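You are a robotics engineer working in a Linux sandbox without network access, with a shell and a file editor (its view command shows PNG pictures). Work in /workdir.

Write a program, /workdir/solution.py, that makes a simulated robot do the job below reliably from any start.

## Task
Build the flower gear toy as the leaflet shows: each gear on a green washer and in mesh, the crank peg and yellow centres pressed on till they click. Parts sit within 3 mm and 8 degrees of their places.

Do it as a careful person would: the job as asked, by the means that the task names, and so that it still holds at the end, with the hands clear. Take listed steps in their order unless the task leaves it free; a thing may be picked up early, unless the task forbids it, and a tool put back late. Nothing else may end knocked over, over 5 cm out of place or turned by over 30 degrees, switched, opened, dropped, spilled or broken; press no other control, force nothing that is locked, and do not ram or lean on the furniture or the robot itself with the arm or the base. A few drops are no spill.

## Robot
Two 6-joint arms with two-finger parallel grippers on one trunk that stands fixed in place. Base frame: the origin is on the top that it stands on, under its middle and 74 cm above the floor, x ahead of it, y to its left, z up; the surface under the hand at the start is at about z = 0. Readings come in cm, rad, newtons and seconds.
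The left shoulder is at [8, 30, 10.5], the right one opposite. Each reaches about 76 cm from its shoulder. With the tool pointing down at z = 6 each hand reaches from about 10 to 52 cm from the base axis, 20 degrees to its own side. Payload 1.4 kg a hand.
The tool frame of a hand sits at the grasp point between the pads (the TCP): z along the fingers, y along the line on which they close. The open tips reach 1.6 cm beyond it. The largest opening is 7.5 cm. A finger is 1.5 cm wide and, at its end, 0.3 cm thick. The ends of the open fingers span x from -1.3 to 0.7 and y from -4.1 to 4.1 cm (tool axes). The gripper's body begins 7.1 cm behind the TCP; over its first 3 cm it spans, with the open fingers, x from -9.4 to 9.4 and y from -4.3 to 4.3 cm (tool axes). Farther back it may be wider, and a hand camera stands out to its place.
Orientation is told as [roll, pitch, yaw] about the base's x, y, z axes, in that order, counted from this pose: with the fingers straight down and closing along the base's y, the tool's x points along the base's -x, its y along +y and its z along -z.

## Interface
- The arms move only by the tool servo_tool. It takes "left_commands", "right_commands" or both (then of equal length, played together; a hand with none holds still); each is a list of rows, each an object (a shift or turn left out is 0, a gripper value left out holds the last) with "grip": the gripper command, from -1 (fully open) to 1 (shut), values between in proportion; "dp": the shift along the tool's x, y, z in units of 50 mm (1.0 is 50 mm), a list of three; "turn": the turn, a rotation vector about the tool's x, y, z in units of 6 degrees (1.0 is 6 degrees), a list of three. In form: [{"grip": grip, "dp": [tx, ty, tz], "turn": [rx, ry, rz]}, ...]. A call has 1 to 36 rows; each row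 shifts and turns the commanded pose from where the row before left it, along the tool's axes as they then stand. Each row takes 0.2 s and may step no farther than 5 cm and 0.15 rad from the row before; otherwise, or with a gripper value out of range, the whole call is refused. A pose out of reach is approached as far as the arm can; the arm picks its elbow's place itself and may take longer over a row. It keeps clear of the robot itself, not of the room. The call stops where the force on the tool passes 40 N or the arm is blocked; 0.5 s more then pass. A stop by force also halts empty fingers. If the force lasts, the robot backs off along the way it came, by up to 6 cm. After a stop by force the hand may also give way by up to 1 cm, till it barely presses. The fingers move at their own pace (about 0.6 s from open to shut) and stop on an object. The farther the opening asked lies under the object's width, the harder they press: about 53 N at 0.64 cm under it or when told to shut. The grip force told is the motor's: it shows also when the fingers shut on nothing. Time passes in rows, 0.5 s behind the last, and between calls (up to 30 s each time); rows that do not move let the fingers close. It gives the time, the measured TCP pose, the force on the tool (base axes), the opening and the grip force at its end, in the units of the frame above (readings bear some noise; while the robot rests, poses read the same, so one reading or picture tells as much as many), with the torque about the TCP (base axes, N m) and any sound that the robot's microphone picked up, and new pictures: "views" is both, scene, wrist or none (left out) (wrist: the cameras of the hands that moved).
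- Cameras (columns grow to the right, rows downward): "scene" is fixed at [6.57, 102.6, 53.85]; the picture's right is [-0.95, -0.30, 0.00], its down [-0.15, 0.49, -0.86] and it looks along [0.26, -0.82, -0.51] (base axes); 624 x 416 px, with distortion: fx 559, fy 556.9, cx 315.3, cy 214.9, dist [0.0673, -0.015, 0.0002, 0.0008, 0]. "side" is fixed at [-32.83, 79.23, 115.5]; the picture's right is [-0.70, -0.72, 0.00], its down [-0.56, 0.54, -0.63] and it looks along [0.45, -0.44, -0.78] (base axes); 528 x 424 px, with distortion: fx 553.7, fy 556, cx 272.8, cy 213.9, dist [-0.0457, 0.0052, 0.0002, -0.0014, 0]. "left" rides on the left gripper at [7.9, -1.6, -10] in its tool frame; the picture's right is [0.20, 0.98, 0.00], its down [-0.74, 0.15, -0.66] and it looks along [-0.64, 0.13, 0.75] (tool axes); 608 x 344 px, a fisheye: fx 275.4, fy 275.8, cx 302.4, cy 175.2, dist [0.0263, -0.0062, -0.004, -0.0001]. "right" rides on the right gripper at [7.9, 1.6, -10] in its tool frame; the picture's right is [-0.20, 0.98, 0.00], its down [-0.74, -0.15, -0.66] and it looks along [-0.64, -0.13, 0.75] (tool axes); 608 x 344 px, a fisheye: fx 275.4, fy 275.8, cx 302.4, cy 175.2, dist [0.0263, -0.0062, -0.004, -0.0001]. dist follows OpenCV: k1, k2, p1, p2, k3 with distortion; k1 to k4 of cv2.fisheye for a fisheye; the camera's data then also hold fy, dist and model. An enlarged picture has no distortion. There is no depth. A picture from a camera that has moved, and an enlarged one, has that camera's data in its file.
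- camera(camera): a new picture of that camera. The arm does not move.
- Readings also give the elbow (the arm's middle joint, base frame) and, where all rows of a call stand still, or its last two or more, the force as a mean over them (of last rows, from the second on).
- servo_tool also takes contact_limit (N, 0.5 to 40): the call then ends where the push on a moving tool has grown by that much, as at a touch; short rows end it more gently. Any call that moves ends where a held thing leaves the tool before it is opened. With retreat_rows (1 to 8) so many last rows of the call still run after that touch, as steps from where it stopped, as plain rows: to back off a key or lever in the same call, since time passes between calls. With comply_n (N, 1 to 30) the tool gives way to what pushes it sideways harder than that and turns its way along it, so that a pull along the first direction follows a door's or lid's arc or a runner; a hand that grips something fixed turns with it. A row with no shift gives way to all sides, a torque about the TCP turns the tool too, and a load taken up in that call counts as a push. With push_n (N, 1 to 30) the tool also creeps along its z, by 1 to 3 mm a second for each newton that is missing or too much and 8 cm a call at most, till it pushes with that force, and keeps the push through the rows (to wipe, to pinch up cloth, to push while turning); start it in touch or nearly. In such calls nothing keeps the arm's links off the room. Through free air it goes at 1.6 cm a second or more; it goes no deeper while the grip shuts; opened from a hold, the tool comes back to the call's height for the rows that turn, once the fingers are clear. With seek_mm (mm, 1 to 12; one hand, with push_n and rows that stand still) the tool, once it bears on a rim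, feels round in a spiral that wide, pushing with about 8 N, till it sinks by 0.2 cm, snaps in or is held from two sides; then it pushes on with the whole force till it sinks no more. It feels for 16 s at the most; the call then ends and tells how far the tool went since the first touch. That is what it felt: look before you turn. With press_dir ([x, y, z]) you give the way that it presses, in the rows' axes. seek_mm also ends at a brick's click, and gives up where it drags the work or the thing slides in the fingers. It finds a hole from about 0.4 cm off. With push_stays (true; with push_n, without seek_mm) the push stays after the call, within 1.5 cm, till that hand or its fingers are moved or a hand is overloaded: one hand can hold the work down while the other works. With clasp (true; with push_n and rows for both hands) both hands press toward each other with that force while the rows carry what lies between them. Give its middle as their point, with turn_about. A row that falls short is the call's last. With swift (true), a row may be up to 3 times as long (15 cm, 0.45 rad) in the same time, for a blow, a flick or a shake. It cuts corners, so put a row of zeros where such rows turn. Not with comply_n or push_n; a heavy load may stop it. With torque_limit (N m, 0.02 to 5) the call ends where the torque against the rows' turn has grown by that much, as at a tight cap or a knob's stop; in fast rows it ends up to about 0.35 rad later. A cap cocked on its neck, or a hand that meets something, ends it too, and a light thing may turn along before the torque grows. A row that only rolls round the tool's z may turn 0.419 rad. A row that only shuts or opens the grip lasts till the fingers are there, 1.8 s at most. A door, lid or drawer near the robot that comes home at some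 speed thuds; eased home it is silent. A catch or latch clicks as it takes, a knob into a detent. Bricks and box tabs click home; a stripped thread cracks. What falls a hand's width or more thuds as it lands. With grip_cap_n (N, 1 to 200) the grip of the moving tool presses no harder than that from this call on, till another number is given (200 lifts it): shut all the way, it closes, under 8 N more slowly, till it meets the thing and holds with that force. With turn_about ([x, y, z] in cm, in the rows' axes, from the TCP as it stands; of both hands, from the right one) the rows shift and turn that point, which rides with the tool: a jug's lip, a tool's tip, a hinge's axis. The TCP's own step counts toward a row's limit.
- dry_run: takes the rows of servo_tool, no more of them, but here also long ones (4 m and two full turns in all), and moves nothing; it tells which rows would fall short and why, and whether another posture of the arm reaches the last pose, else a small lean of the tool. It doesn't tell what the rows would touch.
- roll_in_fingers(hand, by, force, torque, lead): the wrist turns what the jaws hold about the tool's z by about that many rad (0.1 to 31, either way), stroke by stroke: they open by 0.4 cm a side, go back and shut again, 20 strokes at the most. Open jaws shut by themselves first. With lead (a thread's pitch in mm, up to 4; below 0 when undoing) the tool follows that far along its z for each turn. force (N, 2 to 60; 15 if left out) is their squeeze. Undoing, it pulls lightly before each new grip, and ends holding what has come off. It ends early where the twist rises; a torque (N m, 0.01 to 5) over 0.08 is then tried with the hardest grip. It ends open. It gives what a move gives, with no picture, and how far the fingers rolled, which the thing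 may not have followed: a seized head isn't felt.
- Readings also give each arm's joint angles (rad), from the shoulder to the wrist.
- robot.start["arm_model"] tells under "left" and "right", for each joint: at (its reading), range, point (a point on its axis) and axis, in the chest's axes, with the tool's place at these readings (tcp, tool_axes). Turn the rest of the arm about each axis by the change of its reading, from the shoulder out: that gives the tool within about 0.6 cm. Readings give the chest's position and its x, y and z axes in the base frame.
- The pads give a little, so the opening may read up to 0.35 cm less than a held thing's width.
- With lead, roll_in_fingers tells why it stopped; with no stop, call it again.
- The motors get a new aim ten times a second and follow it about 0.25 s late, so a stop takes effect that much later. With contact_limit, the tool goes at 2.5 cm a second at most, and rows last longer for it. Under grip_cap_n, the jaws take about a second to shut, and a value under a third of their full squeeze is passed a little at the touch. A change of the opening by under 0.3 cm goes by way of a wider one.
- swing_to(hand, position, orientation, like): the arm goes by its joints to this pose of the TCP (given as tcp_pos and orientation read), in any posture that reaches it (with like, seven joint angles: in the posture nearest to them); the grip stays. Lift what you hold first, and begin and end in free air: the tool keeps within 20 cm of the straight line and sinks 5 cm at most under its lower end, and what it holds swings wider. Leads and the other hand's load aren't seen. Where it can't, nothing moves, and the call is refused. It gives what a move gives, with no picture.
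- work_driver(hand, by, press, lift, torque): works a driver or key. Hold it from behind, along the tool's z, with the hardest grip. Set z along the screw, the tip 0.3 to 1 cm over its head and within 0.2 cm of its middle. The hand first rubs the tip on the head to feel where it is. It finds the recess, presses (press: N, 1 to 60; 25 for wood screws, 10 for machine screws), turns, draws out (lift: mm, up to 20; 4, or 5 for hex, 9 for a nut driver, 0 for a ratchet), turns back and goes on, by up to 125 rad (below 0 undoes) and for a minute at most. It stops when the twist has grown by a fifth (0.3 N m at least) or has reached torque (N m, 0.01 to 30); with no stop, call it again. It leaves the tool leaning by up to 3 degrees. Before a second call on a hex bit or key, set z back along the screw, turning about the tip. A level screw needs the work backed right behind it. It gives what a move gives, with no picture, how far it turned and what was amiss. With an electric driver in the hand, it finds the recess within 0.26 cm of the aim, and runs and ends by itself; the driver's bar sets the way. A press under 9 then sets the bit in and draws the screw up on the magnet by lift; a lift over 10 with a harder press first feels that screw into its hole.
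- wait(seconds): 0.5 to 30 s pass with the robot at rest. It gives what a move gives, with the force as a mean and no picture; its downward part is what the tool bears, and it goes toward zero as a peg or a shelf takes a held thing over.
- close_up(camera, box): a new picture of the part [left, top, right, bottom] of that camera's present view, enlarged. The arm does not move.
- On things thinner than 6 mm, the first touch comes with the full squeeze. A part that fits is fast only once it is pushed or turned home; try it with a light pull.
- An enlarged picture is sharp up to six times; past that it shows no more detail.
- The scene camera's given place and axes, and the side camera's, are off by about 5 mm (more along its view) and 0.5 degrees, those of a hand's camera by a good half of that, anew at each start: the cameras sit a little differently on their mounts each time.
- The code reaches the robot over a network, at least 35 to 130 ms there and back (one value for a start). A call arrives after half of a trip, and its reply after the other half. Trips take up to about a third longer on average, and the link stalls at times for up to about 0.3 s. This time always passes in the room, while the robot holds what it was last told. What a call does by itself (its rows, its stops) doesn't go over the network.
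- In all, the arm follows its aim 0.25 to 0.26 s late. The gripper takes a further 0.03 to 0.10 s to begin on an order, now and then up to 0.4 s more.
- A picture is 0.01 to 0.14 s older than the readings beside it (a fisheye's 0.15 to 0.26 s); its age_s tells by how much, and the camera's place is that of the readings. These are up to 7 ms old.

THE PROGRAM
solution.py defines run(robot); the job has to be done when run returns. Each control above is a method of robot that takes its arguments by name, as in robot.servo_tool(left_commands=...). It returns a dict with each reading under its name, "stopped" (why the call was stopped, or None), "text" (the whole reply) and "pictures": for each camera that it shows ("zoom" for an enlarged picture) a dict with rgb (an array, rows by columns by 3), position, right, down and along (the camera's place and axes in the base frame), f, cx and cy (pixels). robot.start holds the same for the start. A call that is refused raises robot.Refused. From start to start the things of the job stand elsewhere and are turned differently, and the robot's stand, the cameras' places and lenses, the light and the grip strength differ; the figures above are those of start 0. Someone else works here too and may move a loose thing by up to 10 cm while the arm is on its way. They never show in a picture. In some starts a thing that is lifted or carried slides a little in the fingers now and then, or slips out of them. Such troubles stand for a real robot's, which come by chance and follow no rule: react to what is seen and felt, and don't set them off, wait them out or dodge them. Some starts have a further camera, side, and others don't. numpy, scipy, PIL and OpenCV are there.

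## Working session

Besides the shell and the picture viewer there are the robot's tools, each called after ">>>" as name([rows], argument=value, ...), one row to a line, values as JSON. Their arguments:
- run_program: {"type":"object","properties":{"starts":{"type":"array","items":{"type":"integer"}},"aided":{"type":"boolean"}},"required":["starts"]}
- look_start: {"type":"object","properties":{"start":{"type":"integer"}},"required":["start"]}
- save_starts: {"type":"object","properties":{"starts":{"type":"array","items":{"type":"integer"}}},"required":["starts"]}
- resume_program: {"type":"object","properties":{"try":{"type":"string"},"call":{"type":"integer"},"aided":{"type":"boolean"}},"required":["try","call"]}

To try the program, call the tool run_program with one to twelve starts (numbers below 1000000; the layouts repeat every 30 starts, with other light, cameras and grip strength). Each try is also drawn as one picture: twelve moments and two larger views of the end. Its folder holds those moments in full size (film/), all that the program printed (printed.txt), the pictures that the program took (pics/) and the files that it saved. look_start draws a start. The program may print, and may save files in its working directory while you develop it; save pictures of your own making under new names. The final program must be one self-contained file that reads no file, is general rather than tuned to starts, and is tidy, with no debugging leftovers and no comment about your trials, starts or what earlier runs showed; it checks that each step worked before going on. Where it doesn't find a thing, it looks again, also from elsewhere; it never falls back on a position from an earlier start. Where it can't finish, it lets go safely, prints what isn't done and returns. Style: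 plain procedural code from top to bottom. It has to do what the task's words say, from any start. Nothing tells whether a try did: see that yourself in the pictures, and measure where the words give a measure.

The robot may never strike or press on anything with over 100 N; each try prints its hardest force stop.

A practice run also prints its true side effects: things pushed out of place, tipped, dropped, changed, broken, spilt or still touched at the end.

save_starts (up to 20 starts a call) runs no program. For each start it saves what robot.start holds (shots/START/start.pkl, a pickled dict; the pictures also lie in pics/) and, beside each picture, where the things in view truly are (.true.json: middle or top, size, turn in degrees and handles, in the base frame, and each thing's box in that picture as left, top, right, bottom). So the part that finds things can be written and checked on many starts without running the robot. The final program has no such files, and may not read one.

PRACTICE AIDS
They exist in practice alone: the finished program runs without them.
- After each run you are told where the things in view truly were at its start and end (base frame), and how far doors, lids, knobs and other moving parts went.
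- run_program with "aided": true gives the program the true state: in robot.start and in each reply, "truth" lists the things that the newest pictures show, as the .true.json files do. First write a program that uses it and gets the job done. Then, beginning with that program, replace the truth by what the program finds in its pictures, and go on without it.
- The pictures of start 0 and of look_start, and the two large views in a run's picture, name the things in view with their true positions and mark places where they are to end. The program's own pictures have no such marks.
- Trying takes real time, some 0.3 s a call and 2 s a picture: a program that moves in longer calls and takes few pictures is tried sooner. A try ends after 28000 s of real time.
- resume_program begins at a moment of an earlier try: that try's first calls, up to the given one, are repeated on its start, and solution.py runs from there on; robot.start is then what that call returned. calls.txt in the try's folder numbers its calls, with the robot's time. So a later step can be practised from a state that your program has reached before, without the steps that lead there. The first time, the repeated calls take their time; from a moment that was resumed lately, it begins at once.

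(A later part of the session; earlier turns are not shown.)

```bash
cd /workdir; cat src/f_map.py src/g_plan.py
```

```text
# ---------------------------------------------------------------- what stands on the table

def from_board(job, points):
    """How far points are from the board's slab."""
    local = moved(inverse(pose_of(job, 'board')), points)
    beside = np.linalg.norm(np.maximum(np.abs(local[..., :2]) - BOARD_HALF, 0), axis=-1)
    return np.maximum(beside, local[..., 2] - BOARD_TOP)


def from_leaflet(job, points):
    if job.leaflet is None:
        return np.full(points.shape[:-1], 99.0)
    (half, height, lean), (x, y, z) = LEAFLET, np.moveaxis(moved(inverse(job.leaflet), points), -1, 0)
    return np.max([z * np.sin(lean) - x * np.cos(lean), np.abs(y) - half, z - height], axis=0)


def from_rod(start, end, points):
    along = end - start
    share = np.clip(((points - start) * along).sum(-1) / (along ** 2).sum(-1), 0, 1)
    return np.linalg.norm(points - start - share[..., None] * along, axis=-1)


def from_posts(posts, points):
    """How far points are from upright cylinders, given as rows of x, y, radius and height."""
    x, y, radius, height = np.reshape(posts, (-1, 4)).T
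    beside = np.hypot(points[..., :1] - x, points[..., 1:2] - y) - radius
    return np.maximum(beside, points[..., 2:] - height).min(-1, initial=99)


def posts_of(kind, pose):
    x, y, z = pose[:3, 3]
    if kind in GEARS:
        return [(x, y, RADIUS[kind], z + DISC), (x, y, 1.0, z + HEIGHT[kind])]
    return [(x, y, RADIUS[kind], z + HEIGHT[kind])]


def board_posts(job, skip=None):
    """The axles and the parts that have been put on, save for those that stand at skip."""
    board = pose_of(job, 'board')
    posts = [(*moved(board, [x, y, 0])[:2], 0.4, AXLE_TOP) for x, y in AXLES]
    posts += [post for part in job.built for post in posts_of(part.kind, board @ part.pose)]
    return [post for post in posts if skip is None or apart(post, skip) > 0.5]


def loose_posts(job, skip=None):
    return [post for part in job.loose for post in posts_of(part.kind, part.pose)
            if skip is None or apart(post, skip) > 0.5]


def map_table(job, views):
    """Mark where bare wood shows, and find the leaflet as a long white edge that rises from it."""
    cells = grid(MAP_X, MAP_Y, 0)
    wood, white = np.zeros((2, *cells.shape[:2]))
    for view in views:
        eye = pose_of(job, 'eye', view)
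        hsv = sampled(view.picture, moved(inverse(eye), cells))
        free = from_board(job, cells + (eye[:3, 3] - cells) * BOARD_TOP / eye[2, 3]) > 1
        weight = free * (from_board(job, cells) > 1) / np.linalg.norm(cells - eye[:3, 3], axis=-1) ** 2
        wood += weight * looks('wood', hsv)
        white += weight * looks('white', hsv)
    job.wood = wood > white / 2
    evidence = np.where(job.wood, -1, white > 0)
    around, best = grid(*[np.arange(-54, 55) * 0.5] * 2, 0), 0.25
    for yaw in np.radians(np.arange(-90, 91, 2)):
        behind, along, _ = np.moveaxis(np.abs(around @ spin(2, yaw) - [2, 0, 0]) - [2, LEAFLET[0], 0], -1, 0)
        front = (around @ spin(2, yaw))[..., 0] < 0
        template = 1.0 * (behind < 0) * np.where(along < 0, 1, -4.0 * (along < 5)) - front * (behind < 4) * (along < 5)
        score, shift = best_match([evidence], [template])
        if score > best:
            best, job.leaflet = score, flat(*cells[len(MAP_Y) // 2, len(MAP_X) // 2, :2] + shift * 0.5, 0, yaw)
    trace('leaflet', best, job.leaflet[:2, 3], np.degrees(yaw_of(job.leaflet)))
    walls = cv2.morphologyEx(((evidence > 0) & (from_leaflet(job, cells) > 5)).astype(np.uint8), cv2.MORPH_OPEN,
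                             np.ones((17, 17)))
    job.walls = cv2.distanceTransform(1 - walls, cv2.DIST_L2, 3) * 0.5
    job.evidence = evidence


def on_map(layer, points):
    rows = np.clip(np.searchsorted(MAP_Y, points[..., 1]), 0, len(MAP_Y) - 1)
    return layer[rows, np.clip(np.searchsorted(MAP_X, points[..., 0]), 0, len(MAP_X) - 1)]


def turns_of(kind):
    return np.arange(8) * np.pi / 4 / FOLDS[kind] if FOLDS[kind] else [0]


def blobs(hsv, kind, cell):
    """The middles, in cm from the first cell, of the patches that have a part's colour and roughly its size."""
    mask = cv2.morphologyEx(looks(kind, hsv).astype(np.uint8), cv2.MORPH_OPEN, np.ones((3, 3)))
    _, _, boxes, middles = cv2.connectedComponentsWithStats(mask)
    size = boxes[1:, 4] * (cell / RADIUS[kind]) ** 2
    return middles[1:][(size > 1) & (size < 7 * max(1, HEIGHT[kind] / RADIUS[kind]))] * cell


def scan(job, view, level=0.0):
    """Bring the list of the parts that lie loose on the table, or on the board's level, up to date with a picture."""
    eye = pose_of(job, 'eye', view)
    cell, steps = 0.15, np.arange(-42, 42, 0.15)
    cells = grid(steps + eye[0, 3], steps + eye[1, 3], level + 0.6)
    hsv = sampled(view.picture, moved(inverse(eye), cells))
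    bare = looks('wood', hsv)
    for part in job.loose if level == 0 else []:
        near = np.linalg.norm(cells[..., :2] - part.pose[:2, 3], axis=-1) < RADIUS[part.kind] / 2 + 0.05 * part.range
        if near.any() and bare[near].mean() > 0.97:
            miss(job, part)
    for kind in HEIGHT:
        for middle in blobs(hsv, kind, cell):
            spot = cells[0, 0] + [*middle, 0]
            spot += (eye[:3, 3] - spot) * max(HEIGHT[kind] / 2 - 1, 0) / (eye[2, 3] - spot[2])
            ray = np.linspace(spot, eye[:3, 3], 80)
            hidden = min(from_board(job, ray).min(), from_leaflet(job, ray).min() + 0.5,
                         from_posts(board_posts(job), ray).min()) < 0.1
            if hidden or apart(spot, job.state[BOARD]) > 62 or level > 0 and from_board(job, spot * [1, 1, 0]) > 0:
                continue
            guess = inverse(eye) @ flat(*spot[:2], level)
            pose, score = locate(view.picture, job.shapes[kind], guess, 3, turns_of(kind), 0.09)
            trace('blob', kind, spot[:2], round(score, 2), round(np.linalg.norm(pose[:3, 3])))
            if score > 0.5:
                note(job, SimpleNamespace(kind=kind, pose=eye @ pose, range=np.linalg.norm(pose[:3, 3]) / score ** 2,
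                                          picture=view.picture))


def strike(job, part):
    job.loose = [other for other in job.loose if other is not part]


def miss(job, part):
    """Strike a part that is not where it was; a search for its kind will begin there."""
    job.missed[part.kind] = part.pose[:3, 3] * [1, 1, 0]
    strike(job, part)


def note(job, part):
    """Enter a sighting in the list of loose parts, unless that part has been seen much better."""
    gaps = [apart(known.pose[:2, 3], part.pose[:2, 3]) - max(1 + 0.03 * (known.range + part.range), 1.5 * RADIUS[part.kind])
            if known.kind == part.kind and known.picture is not part.picture else 99 for known in job.loose]
    if min(gaps, default=99) > 0:
        job.loose.append(part)
    elif part.range < max(1.2 * job.loose[np.argmin(gaps)].range, 40):
        vars(job.loose[np.argmin(gaps)]).update(vars(part))


# ---------------------------------------------------------------- planning

def hand_balls(arm, opening):
    """Balls (x, y, z, radius) in the hand's frame that stand for its fingers, body and camera."""
    balls = [(4.4, 0, 14, 2.9), (4.4, 0, 19, 2.9), (*arm.mount[:3, 3] + [0, 0, 1], 2.2)]
    balls += [(x, y, z, 0.5) for x in (-0.2, 4.4, 8.9) for y in (-3.8, 0, 3.8) for z in (5.5, 10.5)]
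    for z, radius in zip(np.linspace(-1.6, 4.5, 8), np.linspace(0.15, 0.75, 8)):
        back = np.interp(z, *FINGER_BACK)
        balls += [(x, side * (opening / 2 + radius), z + radius, radius) for side in (1, -1)
                  for x in np.linspace(TIP_CORNER[0] + radius, back - radius, 3 + int(back / 2))]
    return np.array(balls)


def placed(arm, q, balls):
    """The middles and radii of the hand's balls and of the wrist's motor, for rows of joint angles."""
    poses = forward(arm, q)
    motor = skeleton(arm, q)[:, 3] + spin(2, q[:, 0]) @ spin(1, q[:, 1:4].sum(1) - np.pi) @ [7, 0, 1]
    points = balls[:, :3] @ poses[:, :3, :3].transpose(0, 2, 1) + poses[:, None, :3, 3]
    return np.hstack([points, motor[:, None]]), np.r_[balls[:, 3], 3.5]


def room(job, arm, q, balls, posts):
    """The hand's clearance from what stands on the table."""
    points, radii = placed(arm, q, balls)
    points = moved(stand_of(arm, job.state), points)
    return (np.min([from_board(job, points), from_posts(posts, points), from_leaflet(job, points) - 1,
                    on_map(job.walls, points) - 2], axis=0) - radii).min(1)


def elbow_room(job, arm, q, balls):
    """The rough clearance of the hand from its own arm, and of hand and forearm from the rest of the robot."""
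    reading = q - job.state[arm.terms][OFFSET]
    (points, radii), joints = placed(arm, reading, balls), skeleton(arm, reading)[:, :, None]
    own = np.minimum(from_rod(arm.base, joints[:, 0], points) - 5.5, from_rod(joints[:, 0], joints[:, 1], points) - 3.7)
    own = (own - radii).min(1)
    points = np.hstack([points, *np.linspace(joints[:, 1], joints[:, 2], 5), joints[:, 3]])
    other = other_arm(job, arm)
    rest = stance(other, *PARKED)
    chain = [other.base, *skeleton(other, backward(other, rest)), rest[:3, 3]]
    rods = [*MAST, *zip(chain, chain[1:], (6.5, 5.5, 6, 6, 10))]
    rods += [(each.base + [0, -8, 3], each.base + [0, 8, 3], 4.5) for each in job.arms]
    rest = np.min([from_rod(np.array(a), np.array(b), points) - radius for a, b, radius in rods], axis=0)
    return np.minimum(own, (rest - np.r_[radii, [4.5] * 6]).min(1))


def other_arm(job, arm):
    return job.arms[arm.name == HANDS[0]]


def handiest(job, point):
    return min(job.arms, key=lambda arm: abs(apart(point, arm.base) - 28))


def strain(job, arm, poses, balls, posts):
    """The cost of hand poses: infinite out of reach or in collision, and rising as room runs short."""
    q = angles_for(job, arm, poses)
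    cost, reached = np.full(len(q), np.inf), within_reach(job, arm, q)
    if reached.any():
        things, robot = room(job, arm, q[reached], balls, posts), elbow_room(job, arm, q[reached], balls)
        tight = 3 * np.maximum(1 - things, 0) ** 2 + 0.4 * np.maximum(2 - robot, 0) ** 2
        cost[reached] = np.where((things > 0.08) & (robot > -2), tight, np.inf)
    for refused in arm.refused:
        cost += 4 * (np.abs(q - refused).max(1) < 0.14)
    return cost


def heading_of(arm, point):
    return np.arctan2(point[1] - arm.base[1], point[0] - arm.base[0])


def best_yaw(job, arm, kind, point, lean, lift, yaws=None, slant=np.eye(3)):
    """The cheapest hand yaw, and its cost, for holding a part at a point and some way above it."""
    heading = heading_of(arm, point)
    yaws = heading + np.radians(np.arange(-110, 111, 10)) if yaws is None else np.array(yaws)
    posts = board_posts(job, point) + loose_posts(job, point)
    poses = frame(slant, point) @ hand_at([0, 0, GRIP_LEVEL[kind]], yaws, lean)
    cost = 0.3 * wrapped(yaws - heading) ** 2
    for height, opening in ((0, WIDTH[kind]), (0, OPENING[kind]), (lift, OPENING[kind])):
        cost += strain(job, arm, lifted(poses, height + 0.4 * (point[2] > 1)), hand_balls(arm, opening), posts) / 2
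    return cost.min(), yaws[cost.argmin()]


def grip_yaws(part):
    """The hand yaws at which the pads meet a washer's petal squarely, or pass the red gear's stud."""
    if part.kind == WASHER:
        return yaw_of(part.pose) + np.pi / 2 + np.arange(10) * np.pi / 5
    if getattr(part, 'stud_seen', None) is part.picture:
        return yaw_of(part.pose) + np.radians([0, -8, 8, 150, 165, 180, 195, 210])
    return None


def free_spots(job, kind):
    """Points of bare table with room for a part and the fingers, those handiest for both arms first."""
    spots = grid(np.arange(0, 55, 3.0), np.arange(-45, 46, 3.0), 0).reshape(-1, 3)
    spare = np.min([from_board(job, spots), from_posts(loose_posts(job), spots), from_leaflet(job, spots) - 5], axis=0)
    bare = on_map(job.wood, spots[:, None] + ring(RADIUS[kind] + 1, RADIUS[kind] + 1, 0, count=12)).all(1)
    reaches = np.array([np.linalg.norm(spots - arm.base, axis=1) for arm in job.arms])
    cost = reaches.max(0) + 2 * np.maximum(28 - reaches.min(0), 0) + 2 * np.maximum(25 - spots[:, 0], 0) - 2 * np.minimum(spare, 7)
    order = np.argsort(cost)
    return spots[order][(bare & (spare > RADIUS[kind] + 2.2))[order]]


def plan_for(job, part, place):
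    """The cheapest way to bring a part to its place: straight there, or to a spot from where that is possible."""
    kind, ways = part.kind, [(arm, lean) for arm in job.arms for lean in LEANS]
    lift, target = HEIGHT[kind] - GRIP_LEVEL[kind] + 1.4, seat_of(job, place)[:3, 3]
    slant = part.pose[:3, :3] @ spin(2, -yaw_of(part.pose))
    picks = [best_yaw(job, arm, kind, part.pose[:3, 3], lean, lift, grip_yaws(part), slant) for arm, lean in ways]
    pick = np.array([cost + 2 * abs(lean) + 0.4 * (part.picture is not arm.picture)
                     for (cost, _), (arm, lean) in zip(picks, ways)])
    finish = np.array([best_yaw(job, arm, kind, target, lean, AXLE_TOP + 1 - target[2])[0] + 12 * lean ** 2
                       if -0.3 < lean < 0.4 else np.inf for arm, lean in ways])
    costs, spot = pick + finish + 20 * propped(part.pose), None
    for candidate in free_spots(job, kind)[:24] if costs.min() > finish.min() + pick.min() + 2 else []:
        there = np.array([best_yaw(job, arm, kind, candidate, lean, lift)[0] for arm, lean in ways])
        relayed = pick + there + (there + finish).min() + 2
        if relayed.min() < costs.min() and apart(candidate, part.pose[:2, 3]) > 4:
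            costs, spot = relayed, candidate
    best = costs.argmin()
    if costs[best] == np.inf:
        arm = handiest(job, part.pose[:3, 3])
        return SimpleNamespace(cost=np.inf, arm=arm, lean=0.2, yaw=heading_of(arm, part.pose[:3, 3]), spot=None)
    return SimpleNamespace(cost=costs[best], arm=ways[best][0], lean=ways[best][1], yaw=picks[best][1], spot=spot)


def seat_of(job, place):
    return pose_of(job, 'board') @ place.pose


def grip_of(job):
    return job.grip @ twist(job.state[HELD])


def travel_height(job):
    return max(post[3] for post in board_posts(job)) + 1.5


def balls_with_load(job, arm):
    balls = hand_balls(arm, max(arm.opening, 2))
    if arm.held is None:
        return balls
    rim = np.vstack([ring(r, r, 0.3, count=12) for r in np.arange(RADIUS[arm.held] - 0.3, 0, -1.2)])
    return np.vstack([balls, np.c_[moved(grip_of(job), rim), np.full(len(rim), 0.3)]])


def raised(job, arm, q, balls, posts, height, farthest):
    """Joint angles like q with the hand brought up to a height, drawn in or leaning back where it has to."""
    pose = stand_of(arm, job.state) @ forward(arm, q)
    tips = moved(pose, TIP_MIDDLE)
    outward = flat(*tips, heading_of(arm, tips))
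    reach = apart(tips, arm.base)
    pulls, leans = (part.ravel() for part in np.meshgrid([0, 2, 5, 9, 14, -3, -7, -12], [0, 0.15, 0.3, 0.5]))
    shifts = np.outer(pulls + max(reach - farthest, 0), [-1, 0, 0])
    poses = outward @ frame(spin(1, -leans), shifts) @ inverse(outward) @ pose
    lowest = (poses[:, 2, :3] @ balls[:, :3].T - balls[:, 3]).min(1) + poses[:, 2, 3]
    poses[:, 2, 3] += np.maximum(height - lowest, 0)
    cost = strain(job, arm, poses, balls, posts) + np.abs(pulls) / 8 + 2 * leans
    return angles_for(job, arm, poses[cost.argmin()])


def allowed(job, arm, path, last):
    """Whether the robot would follow true joint angles to the last without falling short."""
    samples = [*path[::len(path) // 24 + 1][1:], path[-1], last]
    poses = forward(arm, np.array([arm.aim, *(aim_for(job, arm, true, np.zeros(6)) for true in samples)]))
    rows = [row_between(a, b) for a, b in zip(poses, poses[1:])]
    with suppress(job.robot.Refused):
        text = job.robot.dry_run(**{arm.name + '_commands': rows})['text']
        trace('dry run', text)
        return text.startswith('every row is in reach')
    return False


def waypoints(job, arm, start, goal, balls, posts):
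    """Choices of waypoints between joint angles: none, up and over at several heights and reaches, then detours."""
    if np.linalg.norm((forward(arm, goal) - forward(arm, start))[:3, 3]) < 12:
        yield []
    for above, farthest in [(0, 99), (2.5, 99), (0, 40), (2.5, 30), (7, 22), (7, 16), (2.5, 22)]:
        first, last = (raised(job, arm, q, balls, posts, travel_height(job) + above, farthest) for q in (start, goal))
        yield [first, last]
    for shift in np.random.default_rng(0).normal(0, 0.25, (40, 6)):
        via = (first + last) / 2 + shift
        if within_reach(job, arm, via) and placed(arm, via[None], balls)[0][0, :, 2].min() > travel_height(job):
            yield [first, via, last]


def routes(job, arm, start, goal):
    """Ways between joint angles that keep clear of things, first those that also keep well clear of the robot."""
    balls, posts, tight = balls_with_load(job, arm), board_posts(job) + loose_posts(job), []
    for between in waypoints(job, arm, start, goal, balls, posts):
        route = [start, *between, goal]
        path = np.vstack([np.linspace(a, b, 2 + int(np.abs(b - a).max() / 0.03)) for a, b in zip(route, route[1:])])
        things, robot = room(job, arm, path, balls, posts), elbow_room(job, arm, path, balls)
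        corners = [b for a, b in zip(route, route[1:]) if np.abs(b - a).max() > 0.005 or b is goal]
        if things.min() > min(things[0], things[-1], 1.1) - 0.15:
            if robot.min() > min(robot[0], robot[-1], 2.3) - 0.3:
                trace('route', len(between), things[[0, -1]], round(things.min(), 2), robot[[0, -1]], round(robot.min(), 2))
                yield corners, path
            elif robot.min() > min(robot[0], robot[-1], 0.5) - 0.8:
                tight.append((robot.min(), corners, path))
    yield from (way[1:] for way in sorted(tight, key=lambda way: -way[0]))


def go(job, arm, pose, onward=None, **options):
    """Travel to a pose by a clear route, if the onward pose can be reached from there."""
    if not arm.in_step:
        get_in_step(job, arm)
    goal = angles_for(job, arm, pose)
    last = goal if onward is None else angles_for(job, arm, onward)
    for corners, path in islice(routes(job, arm, true_angles(job, arm), goal), 9):
        if allowed(job, arm, path, last):
            if follow(job, arm, corners, **{'rest': 1, **options}) and np.abs(arm.aim - arm.q).max() < 0.045:
                return True
            arm.aim, arm.in_step = arm.q, False
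            break
    trace('! go failed', arm.name, pose[:3, 3])
    if arm.held is None or holding(arm):
        arm.refused.append(last)
    return False


def holding(arm):
    return arm.held is not None and abs(arm.opening - WIDTH[arm.held] + 0.15) < 0.45


def look_at(job, arm, point, yaw, lean, opening):
    """Look at a point from back along the hand's axis, as near to a given yaw and lean as there is room for."""
    choices = [(turn, tilt, back) for turn in (0, -0.3, 0.3, -0.7, 0.7, -1.2, 1.2, -2, 2)
               for tilt in (lean, 0, 0.2, 0.4, 0.6, 0.8) for back in (0, 3, 8, 16)]
    height = travel_height(job) + GRIP_LEVEL.get(arm.held, 0) - point[2]
    poses = np.array([hand_at(point, yaw + turn, tilt) @ flat(0, 0, height / np.cos(tilt) + back)
                      for turn, tilt, back in choices])
    wish = np.abs(np.subtract(choices, [0, lean, 0])) @ [1, 2, 0.2]
    balls = hand_balls(arm, opening) if arm.held is None else balls_with_load(job, arm)
    for _ in range(3):
        cost = wish + strain(job, arm, poses, balls, board_posts(job) + loose_posts(job))
        best = cost.argmin()
        if cost[best] < np.inf and go(job, arm, poses[best], opening=None if arm.held else opening, look=True):
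            return True
        wish[best] = np.inf
    return False
```

```bash
cd /workdir; cat src/h_job.py
```

```text
# ---------------------------------------------------------------- handling a part

def tips_over_part(job, arm, state):
    """How high the fingertips stand over the foot of the loose part."""
    hand = inverse(pose_of(job, 'loose', arm, state)) @ pose_of(job, 'hand', arm, state)
    return moved(hand, [[x, 0, TIP_CORNER[2]] for x in (TIP_CORNER[0], 0.8)])[:, 2].min()


def bear_on(job, arm, hand, height):
    """Sink by hand(z) until height(state) stops following, and learn from it that this height is zero."""
    for depth in (0.5, 1.0, 1.5):
        if not sink(job, arm, hand(-depth)):
            return False
        if height(job.state) > 0.27 - depth:
            slope = slopes(lambda state: np.array([height(state)]), job.state)[0]
            trace('touch', round(height(job.state), 2), depth, round(np.sqrt(slope @ job.doubt @ slope), 2))
            if abs(height(job.state)) > 0.35 + 3 * np.sqrt(slope @ job.doubt @ slope):
                return False
            correct(job, lambda state: np.array([height(state) - GIVE]), np.eye(1) * 0.1 ** 2)
            return True
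    return False


def pick(job, arm, part, yaw, lean):
    """Come down round a loose part, until the fingertips touch if they can, grip it and lift it."""
    kind = part.kind
    rim, level = DISC * (kind in GEARS), GRIP_LEVEL[kind] + 0.2 * propped(part.pose)
    expect_loose(job, part.pose)

    def hand(height):
        return pose_of(job, 'loose') @ hand_at([0, 0, rim + height], yaw - yaw_of(part.pose), lean)

    def astray():
        local = inverse(pose_of(job, 'loose'))
        return apart((local @ hand(0))[:2, 3], (local @ pose_of(job, 'hand', arm))[:2, 3])

    if not go(job, arm, hand(HEIGHT[kind] - rim + 1), hand(0), opening=OPENING[kind], look=True):
        return False
    if not see_part(job, arm, arm.picture, kind, 'loose', 2, 0.11):
        return False
    if astray() > 0.3:
        settle(job, arm, hand(HEIGHT[kind] - rim + 0.7), look=True)
        if not see_part(job, arm, arm.picture, kind, 'loose', 0.6, 0.06):
            return False
    posts = board_posts(job) + loose_posts(job, part.pose[:2, 3])
    cramped = room(job, arm, angles_for(job, arm, hand(0)[None]), hand_balls(arm, OPENING[kind]), posts)[0] < 0.5
    feel = not (propped(part.pose) or cramped and kind == PEG)
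    for _ in range(3):
        down = settle(job, arm, hand(0.5 if feel else level - rim))
        if down and feel:
            down = bear_on(job, arm, hand, lambda state: tips_over_part(job, arm, state) - rim)
        trace('astride', feel, (inverse(hand(0)) @ pose_of(job, 'hand', arm))[:3, 3])
        if not down or astray() < 0.22:
            break
    if down and feel and level > rim:
        down = settle(job, arm, hand(level))
    before = pose_of(job, 'hand', arm)
    if not (down and take_hold(job, arm, kind)):
        trace('! pick failed', down, arm.opening)
        let_go(job, arm, OPENING[kind], HEIGHT[kind] + 1)
        return False
    upright = inverse(hand_at([0, 0, GRIP_LEVEL[kind]], 0, lean))
    lying = inverse(upright) @ inverse(pose_of(job, 'hand', arm)) @ pose_of(job, 'loose')
    on_floor = feel and kind != PEG
    arm.lean, job.grip = lean, upright @ flat(lying[0, 3], 0, 0 if on_floor else lying[2, 3], yaw_of(lying))
    depth = 0.02 if on_floor else (0.1 if feel else 0.2) + abs((pose_of(job, 'hand', arm) - before)[2, 3])
    tilt = 0.06 if propped(part.pose) else 0.01
    forget(job, HELD, 0, [0.12, 0.12, depth, tilt, tilt, 0.04])
    strike(job, part)
    rise(job, arm, 2.4, grip_cap_n=200, look=True)
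    if holding(arm):
        see_held(job, arm)
    return holding(arm)


def take_hold(job, arm, kind):
    """Shut the fingers gently. Returns whether they stopped at the part's width."""
    arm.held = kind
    steer(job, arm, [], opening=0, rest=3, grip_cap_n=25)
    return holding(arm)


def let_go(job, arm, opening, height, **options):
    """Ease any push, open the fingers and lift the hand."""
    sink(job, arm, pose_of(job, 'hand', arm))
    steer(job, arm, [], opening=opening, rest=2, grip_cap_n=200)
    arm.held = None
    rise(job, arm, height, **options)


def turn_in_hand(job, arm):
    return yaw_of(hand_at([0, 0, 0], 0, arm.lean) @ grip_of(job))


def put_down(job, arm, spots):
    """Stand the held part on the first of some spots of the table that the hand can get to."""
    kind = arm.held
    for spot in spots:
        cost, yaw = best_yaw(job, arm, kind, spot, arm.lean, HEIGHT[kind] - GRIP_LEVEL[kind] + 1.4)
        seat = flat(*spot, yaw + turn_in_hand(job, arm))

        def hand(height):
            return lifted(seat, height) @ inverse(grip_of(job))

        if not holding(arm):
            break
        if cost < 8 and go(job, arm, hand(2), hand(0), look=True):
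            see_held(job, arm)
            if settle(job, arm, hand(0.6)) and holding(arm):
                bear_on(job, arm, hand, lambda state: pose_of(job, 'held', arm, state)[2, 3])
                pose = pose_of(job, 'held', arm)
                job.loose.append(SimpleNamespace(kind=kind, pose=flat(*pose[:2, 3], 0, yaw_of(pose)), range=60, picture=None))
                let_go(job, arm, OPENING[kind], HEIGHT[kind] - GRIP_LEVEL[kind] + 1.4)
                return True
    return False


def stud_place(red):
    return red.pose @ flat(STUD_OFFSET, 0, DISC)


def built(job, kind):
    return next(place for place in job.built if place.kind == kind)


def above_seat(job, arm, place, state=None):
    """Where the held part's foot is, counted from its seat along the base's axes."""
    return (pose_of(job, 'held', arm, state) - pose_of(job, 'board', arm, state) @ place.pose)[:3, 3]


def hand_over(job, place, height, shift=(0, 0), turn=0.0):
    return flat(*shift, height) @ seat_of(job, place) @ flat(0, 0, 0, turn) @ inverse(grip_of(job))


def hover_height(place):
    return max(AXLE_TOP - place.pose[2, 3], PIN[place.kind]) + 0.8


def line_up(job, arm, place, shift):
    """Bring the held part to rest just over its pin, by sight and then by the readings."""
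    height = PIN[place.kind] + 0.4
    for _ in range(4):
        if not settle(job, arm, hand_over(job, place, height, shift), look=True, rest=0) or not holding(arm):
            return False
        board_seen = see_board(job, arm)
        see_held(job, arm)
        if place.kind == PEG:
            see_mounted(job, arm, built(job, 'red'), 0.02)
            place.pose = stud_place(built(job, 'red')) @ flat(0, 0, 0, place.turn - yaw_of(stud_place(built(job, 'red'))))
        trace('over', board_seen, above_seat(job, arm, place) - [*shift, height])
        if apart(above_seat(job, arm, place), shift) > 1.5 or not board_seen:
            return False
        if apart(above_seat(job, arm, place), shift) < 0.3:
            break
    bias = np.zeros(2)
    for attempt in range(4):
        off = above_seat(job, arm, place)[:2] - shift
        if np.hypot(*off) < 0.06:
            break
        bias -= 0.6 * off * (attempt > 0)
        if not settle(job, arm, hand_over(job, place, height - 0.1, shift + bias)):
            return False
        trace('aligned', above_seat(job, arm, place) - [*shift, height - 0.1])
    place.shift = shift + bias
    return True


def wiggle(job, arm, place, attempt):
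    """Press lightly while the part turns to and fro and goes round its pin, in a circle or a star, wider each time."""
    height = above_seat(job, arm, place)[2] - 0.6 - 0.08 * attempt
    radius, twirl = 0.15 + 0.05 * attempt, (0.08 + 0.07 * attempt) * (place.kind in GEARS)
    path = []
    for angle in np.linspace(0, 2 * np.pi, 9):
        shift = spin(2, angle * (1 + 2 * (attempt % 2)))[:2, 0] * radius
        path.append(angles_for(job, arm, hand_over(job, place, height, shift, twirl * np.sin(angle))))
    follow(job, arm, path, pace=0.15)


def clicked(job):
    return job.sounds[-1:] in (['snap'], ['click'])


def press_home(job, arm, place):
    """Push a part that is on its pin down to its seat; a centre or the peg until it clicks."""
    if place.kind in CLICKING:
        for depth in (1.0, 1.7, 2.5):
            if clicked(job):
                break
            sink(job, arm, hand_over(job, place, -depth, place.shift))
            trace('press', depth, above_seat(job, arm, place))
        return clicked(job)
    for attempt in range(5):
        height = above_seat(job, arm, place)[2]
        goal = height - 1.1 if height > PIN[place.kind] - 0.9 else -0.35
        sink(job, arm, hand_over(job, place, goal, place.shift), pace=0.5)
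        trace('down', goal, above_seat(job, arm, place))
        if above_seat(job, arm, place)[2] < 0.35 or not holding(arm):
            break
        if attempt < 4 and above_seat(job, arm, place)[2] > goal + 0.5:
            wiggle(job, arm, place, attempt)
            trace('wiggled', attempt, above_seat(job, arm, place))
    return above_seat(job, arm, place)[2] < 0.35


def approach(job, arm, place):
    """Carry the held part to just over its pin, turned as suits the hand and, for a gear, its neighbours' teeth."""
    kind, hover = place.kind, hover_height(place)
    if kind == PEG:
        place.pose = find_stud(job, arm)
    for _ in range(4):
        seat, turn = seat_of(job, place), turn_in_hand(job, arm)
        yaws = yaw_of(seat) - turn + np.arange(FOLDS[kind]) * 2 * np.pi / FOLDS[kind] if place.in_mesh else None
        cost, yaw = best_yaw(job, arm, kind, seat[:3, 3], arm.lean, hover + 0.2, yaws)
        if cost > 12 or not holding(arm):
            return False
        place.pose = place.pose @ flat(0, 0, 0, yaw + turn - yaw_of(seat))
        place.turn = yaw_of(place.pose)
        trace('mount', kind, round(cost, 1), round(np.degrees(wrapped(yaw - heading_of(arm, seat[:3, 3])))))
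        if go(job, arm, hand_over(job, place, hover), hand_over(job, place, 0)):
            return True
    return False


def mount(job, arm, place):
    """Carry the held part to its place and put it on. Returns whether it went home."""
    kind, pin = place.kind, PIN[place.kind]
    for attempt, shift in enumerate(SEARCH):
        if (attempt == 0 or kind == PEG and attempt % 3 == 0) and not approach(job, arm, place):
            return False
        if not line_up(job, arm, place, spin(2, yaw_of(pose_of(job, 'hand', arm)))[:2, :2] @ shift):
            return False
        job.sounds = []
        sink(job, arm, hand_over(job, place, max(pin - 1.1, -0.35), place.shift))
        trace('sunk', above_seat(job, arm, place), 'pin', pin)
        if above_seat(job, arm, place)[2] < pin - 0.3 and press_home(job, arm, place):
            return holding(arm)
        if not holding(arm):
            return False
        if abs(above_seat(job, arm, place)[2] - pin) < 0.5:
            job.doubt[HELD, HELD][2, 2] += 0.1 ** 2
            correct(job, lambda state: above_seat(job, arm, place, state)[2:] - pin + 0.05, np.eye(1) * 0.08 ** 2)
        else:
            rise(job, arm, pin + 0.5 - above_seat(job, arm, place)[2])
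    return False


# ---------------------------------------------------------------- the job

def park(job, arm):
    arm.parked = arm.parked or go(job, arm, stance(arm, *PARKED))


def look_round(job, arm, point, yaw=None, lean=0.0, opening=WIDEST):
    """Look at a point and take in all that the picture shows."""
    park(job, other_arm(job, arm))
    arm.parked = False
    opening = opening if arm.knows_tips else WIDEST
    if not look_at(job, arm, point, heading_of(arm, point) if yaw is None else yaw, lean, opening):
        return False
    if not arm.knows_tips and arm.held is None:
        see_fingertips(job, arm)
    see_board(job, arm)
    scan(job, arm)
    if job.dropped:
        scan(job, arm, BOARD_TOP)
    return True


def survey(job):
    """Look over the table with both hands: find the board, the leaflet and the parts."""
    views = [SimpleNamespace(**vars(arm)) for arm in job.arms]
    for stances in (SURVEY, [(heading + 0.45, reach, 17, turn + 0.6, 0.3) for heading, reach, _, turn, _ in SURVEY]):
        for arm in job.arms:
            if arm.opening > WIDEST - 0.15:
                see_fingertips(job, arm)
            get_in_step(job, arm)
            for place, opening in zip(stances, (WIDEST, 3, 0.3)):
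                follow(job, arm, [backward(arm, stance(arm, *place))], pace=4, opening=opening, look=True, rest=1)
                views.append(SimpleNamespace(**vars(arm)))
                if opening == WIDEST and not arm.knows_tips:
                    see_fingertips(job, arm)
            arm.parked = follow(job, arm, [backward(arm, stance(arm, *PARKED))], pace=4)
        if find_board(job, views):
            break
    else:
        return False
    map_table(job, views)
    for arm in job.arms:
        ends = moved(pose_of(job, 'board'), [[x, 0, BOARD_TOP] for x in (-7, 7)])
        if look_round(job, arm, min(ends, key=lambda end: apart(end, arm.base))):
            views.append(SimpleNamespace(**vars(arm)))
    map_table(job, views)
    job.loose = []
    for view in views:
        scan(job, view)
    return True


def failures(job, part):
    """How often a part has been tried in vain; one that lies far off, among other toys, begins with three."""
    spot = part.pose[:2, 3]
    return sum(apart(spot, failed) < 3 for failed in job.failed) + 3 * (apart(spot, job.state[BOARD]) > 51)


def still_needed(job, kind):
    return (len(AXLES) if kind in (WASHER, CENTRE) else 1) - sum(place.kind == kind for place in job.built)


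def candidates(job, kind, patience):
    """The loose parts of a kind that are worth a try, as many as are still needed, the nearest to the board first."""
    parts = [part for part in job.loose if part.kind == kind and failures(job, part) < patience]
    return sorted(parts, key=lambda part: apart(part.pose[:2, 3], job.state[BOARD]))[:still_needed(job, kind)]


def search(job, kind, patience):
    """Look over the table from further places, where least has been seen first, until a part of a kind shows."""
    points = grid(np.arange(-10, 65, 14.0), np.arange(-70, 71, 14.0), 0).reshape(-1, 3)
    points = points[(np.hypot(*(points[:, :2] - job.state[BOARD][:2]).T) < 58) & (from_leaflet(job, points) > 3)]
    unknown = on_map(job.evidence == 0, points[:, None] + grid(*[np.arange(-8, 9)] * 2, 0).reshape(-1, 3)).mean(1)
    bare = on_map(job.wood, points[:, None] + ring(9, 9, 0)).mean(1)
    order = np.argsort(-np.minimum(unknown, 0.1) - 0.1 * bare)
    near = job.missed.pop(kind) + ring(7, 7, 0, count=4) if kind in job.missed else []
    for point in [*near, *points[order][bare[order] > 0.25][:16]]:
        if candidates(job, kind, patience):
            break
        trace('search', kind, point)
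        look_round(job, handiest(job, point), point, lean=0.2)
    return bool(candidates(job, kind, patience))


def fetch(job, place):
    """Find a part for a place and pick it up, planning anew whenever a step fails. Returns the plan, or None."""
    kind, patience = place.kind, 3
    for _ in range(50):
        if not candidates(job, kind, patience) and not search(job, kind, patience):
            patience += 6
            if patience > 15:
                break
            continue
        part = max(candidates(job, kind, patience), key=lambda part: (in_sight(job.arms, part), part.pose[1, 3]))
        plan = plan_for(job, part, place)
        arm, spot = plan.arm, part.pose[:3, 3]
        trace('plan', kind, part.pose[:2, 3], arm.name, round(plan.cost, 1), 'lean', round(np.degrees(plan.lean)), 'yaw', round(np.degrees(wrapped(plan.yaw - heading_of(arm, part.pose[:3, 3])))), plan.spot)
        if not in_sight([arm], part):
            arm.aimed = part
            if look_round(job, arm, spot, plan.yaw, plan.lean, OPENING[kind]):
                if in_sight([arm], part):
                    if kind == 'red' or FOLDS[kind] and (job.dropped or failures(job, part)):
                        see_lie(job, arm, part)
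                    continue
                miss(job, part)
        elif plan.cost == np.inf:
            miss(job, part)
        elif pick(job, arm, part, plan.yaw, plan.lean):
            return plan
        elif arm.held is not None:
            look_for_lost(job, arm)
            continue
        job.failed.append(spot)
        arm.refused.append(angles_for(job, arm, hand_at(spot + [0, 0, GRIP_LEVEL[kind]], plan.yaw, plan.lean)))
        lose_trust(job, arm)
    return None


def in_sight(arms, part):
    return any(arm.aimed is part and part.picture is arm.picture for arm in arms)


def look_for_lost(job, arm):
    """Open a hand whose part has slipped out, and look below it."""
    trace('!! lost', arm.held, job.reply['time_s'], job.reply['stopped'], arm.opening)
    below = job.missed[arm.held] = pose_of(job, 'held', arm)[:3, 3] * [1, 1, 0]
    job.dropped = True
    let_go(job, arm, OPENING[arm.held], 1.5)
    look_round(job, arm, below)


def height_on(job, arm, place):
    """How far the part that was just let go stands above its seat; None if it does not show there."""
    point = seat_of(job, place)[:3, 3]
    see_board(job, arm)
    heights = [see_mounted(job, arm, place, 0.5)]
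    for turn in (0, 0.8, -0.8):
        if heights[-1] is None or heights[-1] > SEATED:
            if look_round(job, arm, point, heading_of(arm, point) + turn):
                heights.append(see_mounted(job, arm, place, 0.5))
    return min((height for height in heights if height is not None), default=None)


def leave_seated(job, arm, place):
    """Let go of a part on its pin and press it again until it is home. Returns whether it is; None if it is gone."""
    kind = place.kind
    for attempt in range(4):
        let_go(job, arm, WIDTH[kind] + 1, max(HEIGHT[kind] - GRIP_LEVEL[kind], PIN[kind]) + 0.9, look=True)
        height = height_on(job, arm, place)
        trace('placed', job, place, height)
        if kind in CLICKING and clicked(job):
            return True
        if height is None:
            return None
        if kind not in CLICKING and height < SEATED:
            return True
        if attempt < 3 and go(job, arm, hand_over(job, place, height + hover_height(place)), opening=WIDTH[kind] + 1):
            if settle(job, arm, hand_over(job, place, height)) and take_hold(job, arm, kind):
                steer(job, arm, [], opening=0, rest=2, grip_cap_n=200)
                press_home(job, arm, place)
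    return False


def set_aside(job, arm, spots=()):
    """Free a hand: stand its part on the table, or look for it if it has slipped out."""
    if holding(arm):
        rise(job, arm, 1.5)
        put_down(job, arm, [*spots, *free_spots(job, arm.held)])
    if arm.held is not None:
        look_for_lost(job, arm)


def bring(job, place):
    """Fetch a part and put it on its place, beginning anew whenever that fails."""
    for _ in range(8):
        plan = fetch(job, place)
        if plan is None:
            return False
        arm, job.sounds = plan.arm, []
        if plan.spot is not None:
            set_aside(job, arm, [plan.spot])
        elif mount(job, arm, place) or not holding(arm) and np.hypot(*above_seat(job, arm, place)[:2]) < 3:
            job.built.append(place)
            job.dropped |= not holding(arm)
            seated = leave_seated(job, arm, place)
            if seated:
                return True
            job.built.pop()
            if seated is not None:
                return False
            job.missed[place.kind], job.dropped = seat_of(job, place)[:3, 3] * [1, 1, 0], True
        else:
            set_aside(job, arm)
    return False


def place_for(kind, pose, in_mesh=False):
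    """A part's place in the board's frame."""
    return SimpleNamespace(kind=kind, pose=pose, in_mesh=in_mesh, turn=yaw_of(pose), shift=np.zeros(2))


def meshing(index, phase, other):
    """The turn of the gear on one axle that meshes with the gear on a neighbouring axle at a given turn."""
    towards = np.arctan2(*(AXLES[other] - AXLES[index])[::-1])
    return towards + np.pi - (np.pi - TEETH[GEARS[index]] * (towards - phase)) / TEETH[GEARS[other]]


def gear_place(job, index):
    """The place of a gear, turned to mesh with the nearest gears on either side, through those still missing."""
    phases = []
    for step in (1, -1):
        for first in (index + step, index + 2 * step):
            if 0 <= first < len(GEARS) and any(place.kind == GEARS[first] for place in job.built):
                phase = yaw_of(built(job, GEARS[first]).pose)
                for k in range(first, index, -step):
                    phase = meshing(k, phase, k - step)
                phases.append(phase)
                break
    pitch = 2 * np.pi / TEETH[GEARS[index]]
    phase = phases[0] + wrapped(phases[-1] - phases[0], pitch) / 2 if phases else 0
    trace('phases', GEARS[index], np.degrees(wrapped(np.array(phases) - phase, pitch)))
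    return place_for(GEARS[index], flat(*AXLES[index], BOARD_TOP + HEIGHT[WASHER], phase), in_mesh=bool(phases))


def find_stud(job, arm):
    """Look at the red gear from beyond its axle, so that the hand hides none of it, and return the stud's place."""
    red = built(job, 'red')
    middle = seat_of(job, red)[:3, 3] + [0, 0, DISC]
    for yaw in heading_of(arm, middle) + np.array([0, 0.7, -0.7, 1.4, -1.4]):
        if look_round(job, arm, middle + spin(2, yaw) @ [2.5, 0, 0], yaw):
            turn = None if see_mounted(job, arm, red, 0.05) is None else stud_turn(job, arm, arm.zoom, 'mounted')
            if turn is not None:
                red.pose = red.pose @ flat(0, 0, 0, turn)
                break
    return stud_place(red)


def places(job):
    """The places in the leaflet's order; each is worked out once those before it are filled."""
    from_left = sorted(AXLES, key=lambda axle: -moved(pose_of(job, 'board'), [*axle, 0])[1])
    for axle in from_left:
        yield place_for(WASHER, flat(*axle, BOARD_TOP))
    for index in (4, 2, 0, 3, 1):
        yield gear_place(job, index)
    yield place_for(PEG, stud_place(built(job, 'red')))
    for axle in from_left:
        yield place_for(CENTRE, flat(*axle, AXLE_SHOULDER))


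def build(job):
    """Fill the places in their order, as far as that succeeds."""
    if not survey(job):
        print('The board was not found.')
        return
    for place in places(job):
        if not bring(job, place):
            print(f'The {NAMES[place.kind]} could not be found or not be put on.')
            return


def run(robot):
    job = begin(robot)
    try:
        build(job)
    except (robot.Refused, np.linalg.LinAlgError) as error:
        print('Stopped early:', error)
    for arm in job.arms:
        with suppress(robot.Refused, np.linalg.LinAlgError):
            set_aside(job, arm)
    for arm in job.arms:
        with suppress(robot.Refused, np.linalg.LinAlgError):
            park(job, arm)
    missing = [f'{still_needed(job, kind)} x {name}' for kind, name in NAMES.items() if still_needed(job, kind)]
    print('Not done, still to be put on: ' + ', '.join(missing) if missing else 'Done: the toy is built.')
```

```bash
cd /workdir; grep -n -v '^      \.' runs/034_start20/log.txt | grep -n -E 'placed|plan|search|!|inj' | sed -n 1,120p | cut -c1-220 | tail -75; ls runs/034_start20 runs/034_start20/film; cat tmp/inj.py
```

```text
355:513:   plan blue [-2.9  13.19] right 1.8 lean 10 yaw -70 None
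356:514:! go failed right [-3.24 12.98  4.6 ]
357:515:   search blue [11.44 14.29  0.  ]
362:522:   search blue [ 4.44 21.29  0.  ]
381:541:! go failed left [ 4.42 21.44  8.9 ]
400:560:! go failed left [ 4.51 21.42  8.9 ]
419:579:! go failed left [ 4.36 21.42  8.9 ]
420:580:   search blue [-2.56 14.29  0.  ]
424:585:   search blue [4.44 7.29 0.  ]
428:590:   search blue [  4. -42.   0.]
432:596:   search blue [  4. -28.   0.]
433:597:   search blue [ 18. -28.   0.]
437:602:   search blue [  4. -14.   0.]
441:607:   search blue [46. 28.  0.]
445:613:   search blue [18. 14.  0.]
449:618:   search blue [32. 28.  0.]
452:622:   search blue [ 4. 14.  0.]
456:627:   search blue [ 32. -28.   0.]
461:634:   search blue [60. 28.  0.]
465:640:   search blue [18.  0.  0.]
469:645:   search blue [32.  0.  0.]
473:650:   search blue [ 4. 28.  0.]
474:651:   search blue [ 18. -14.   0.]
479:658:   search blue [32. 14.  0.]
484:665:   search blue [-10. -14.   0.]
488:671:   plan blue [-3.   13.03] right 2.4 lean 0 yaw -100 None
489:672:! go failed right [-3.15 13.02  8.9 ]
490:673:! go failed right [-3.14 13.07  8.9 ]
491:674:! go failed right [-3.14 12.98  8.9 ]
492:675:   plan blue [-3.   13.03] right 2.4 lean 10 yaw -80 None
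493:676:! go failed right [-4.57 12.4   9.  ]
494:677:! go failed right [-1.78 11.86  9.  ]
495:678:! go failed right [-0.3  10.46  9.05]
496:679:   plan blue [-3.   13.03] right 2.5 lean 0 yaw -90 None
497:680:! go failed right [-1.86 11.49  9.01]
498:681:! go failed right [-0.79 10.03  9.05]
499:682:! go failed right [-3.15 13.04  8.9 ]
500:683:   plan blue [-3.   13.03] right 2.6 lean 10 yaw -90 None
501:684:! go failed right [-1.69 11.25 11.95]
502:685:! go failed right [-4.65 12.68  9.  ]
503:686:! go failed right [ 1.06  7.52 16.41]
504:687:   plan blue [-3.   13.03] right 2.6 lean 0 yaw -110 None
505:688:! go failed right [-4.83  9.78  9.05]
506:689:! go failed right [-3.15 13.01  8.9 ]
507:690:! go failed right [-4.62 12.02  9.01]
508:691:   plan blue [-3.   13.03] right 2.7 lean 0 yaw -40 None
509:692:! go failed right [-4.78 11.27 11.95]
510:693:! go failed right [-1.09 12.91  9.01]
511:694:! go failed right [ 0.72 12.79  9.05]
512:695:   search blue [  4. -42.   0.]
515:700:   search blue [  4. -28.   0.]
516:701:   search blue [ 18. -28.   0.]
520:706:   search blue [  4. -14.   0.]
524:711:   search blue [46. 28.  0.]
528:717:   search blue [18. 14.  0.]
532:722:   search blue [32. 28.  0.]
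535:726:   search blue [ 4. 14.  0.]
539:731:   search blue [ 32. -28.   0.]
544:738:   search blue [60. 28.  0.]
548:744:   search blue [18.  0.  0.]
552:749:   search blue [32.  0.  0.]
556:754:   search blue [ 4. 28.  0.]
557:755:   search blue [ 18. -14.   0.]
562:762:   search blue [32. 14.  0.]
567:769:   search blue [-10. -14.   0.]
571:775:   plan blue [-2.99 12.94] right 2.7 lean 10 yaw -100 None
572:776:! go failed right [-2.01 10.97 11.95]
573:777:! go failed right [-1.34  9.6   9.05]
574:778:! go failed right [-2.14 11.23  9.01]
575:779:   plan blue [-2.99 12.94] right 2.8 lean 0 yaw -80 None
576:780:! go failed right [1.21 8.95 9.02]
578:782:! go failed right [3.14 7.11 8.92]
580:784:! go failed right [ 1.96  8.22 16.41]
581:785:   plan blue [-2.99 12.94] right 2.9 lean 10 yaw -40 None
585:790:   plan blue [-3.35 13.15] right 2.3 lean 10 yaw -40 None
runs/034_start20:
calls.txt
film
film.png
log.txt
pics
printed.txt
solution.py
trace.pkl

runs/034_start20/film:
00_0s.png
01_30s.png
02_69s.png
03_106s.png
04_142s.png
05_178s.png
06_225s.png
07_280s.png
08_350s.png
09_487s.png
10_629s.png
11_759s.png


_rng = np.random.default_rng(int(os.getcwd().split('start')[-1].split('/')[0]) if 'start' in os.getcwd() else int(np.random.rand() * 1e6))
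DROPS = {int(k): float(_rng.uniform(0.9, 1.1)) for k in [_rng.integers(0, 5), _rng.integers(5, 8), _rng.integers(8, 10), _rng.integers(11, 16)]}
print('   drops', DROPS, os.getcwd())
_follow = follow
def follow(job, arm, path, **options):
    import inspect
    callers = [f.function for f in inspect.stack()[1:3]]
    if callers == ['go', 'approach'] and len(job.built) in DROPS and holding(arm):
        share = DROPS.pop(len(job.built))
        full = np.vstack([np.linspace(a, b, 2 + int(np.abs(b - a).max() / 0.05))[1:] for a, b in zip([true_angles(job, arm), *path], path)])
        _follow(job, arm, list(full[:max(int(len(full) * share), 1)]))
        steer(job, arm, [], opening=5, rest=3)
        steer(job, arm, [], opening=0, rest=4)
        print('!! test drop', arm.held, round(share, 2), pose_of(job, 'held', arm)[:3, 3], 'from board %.1f' % from_board(job, pose_of(job, 'held', arm)[:3, 3] * [1, 1, 0]))
        CALLS[1] = job.reply['time_s']
        arm.aim, arm.in_step = arm.q, False
        return False
    return _follow(job, arm, path, **options)
```

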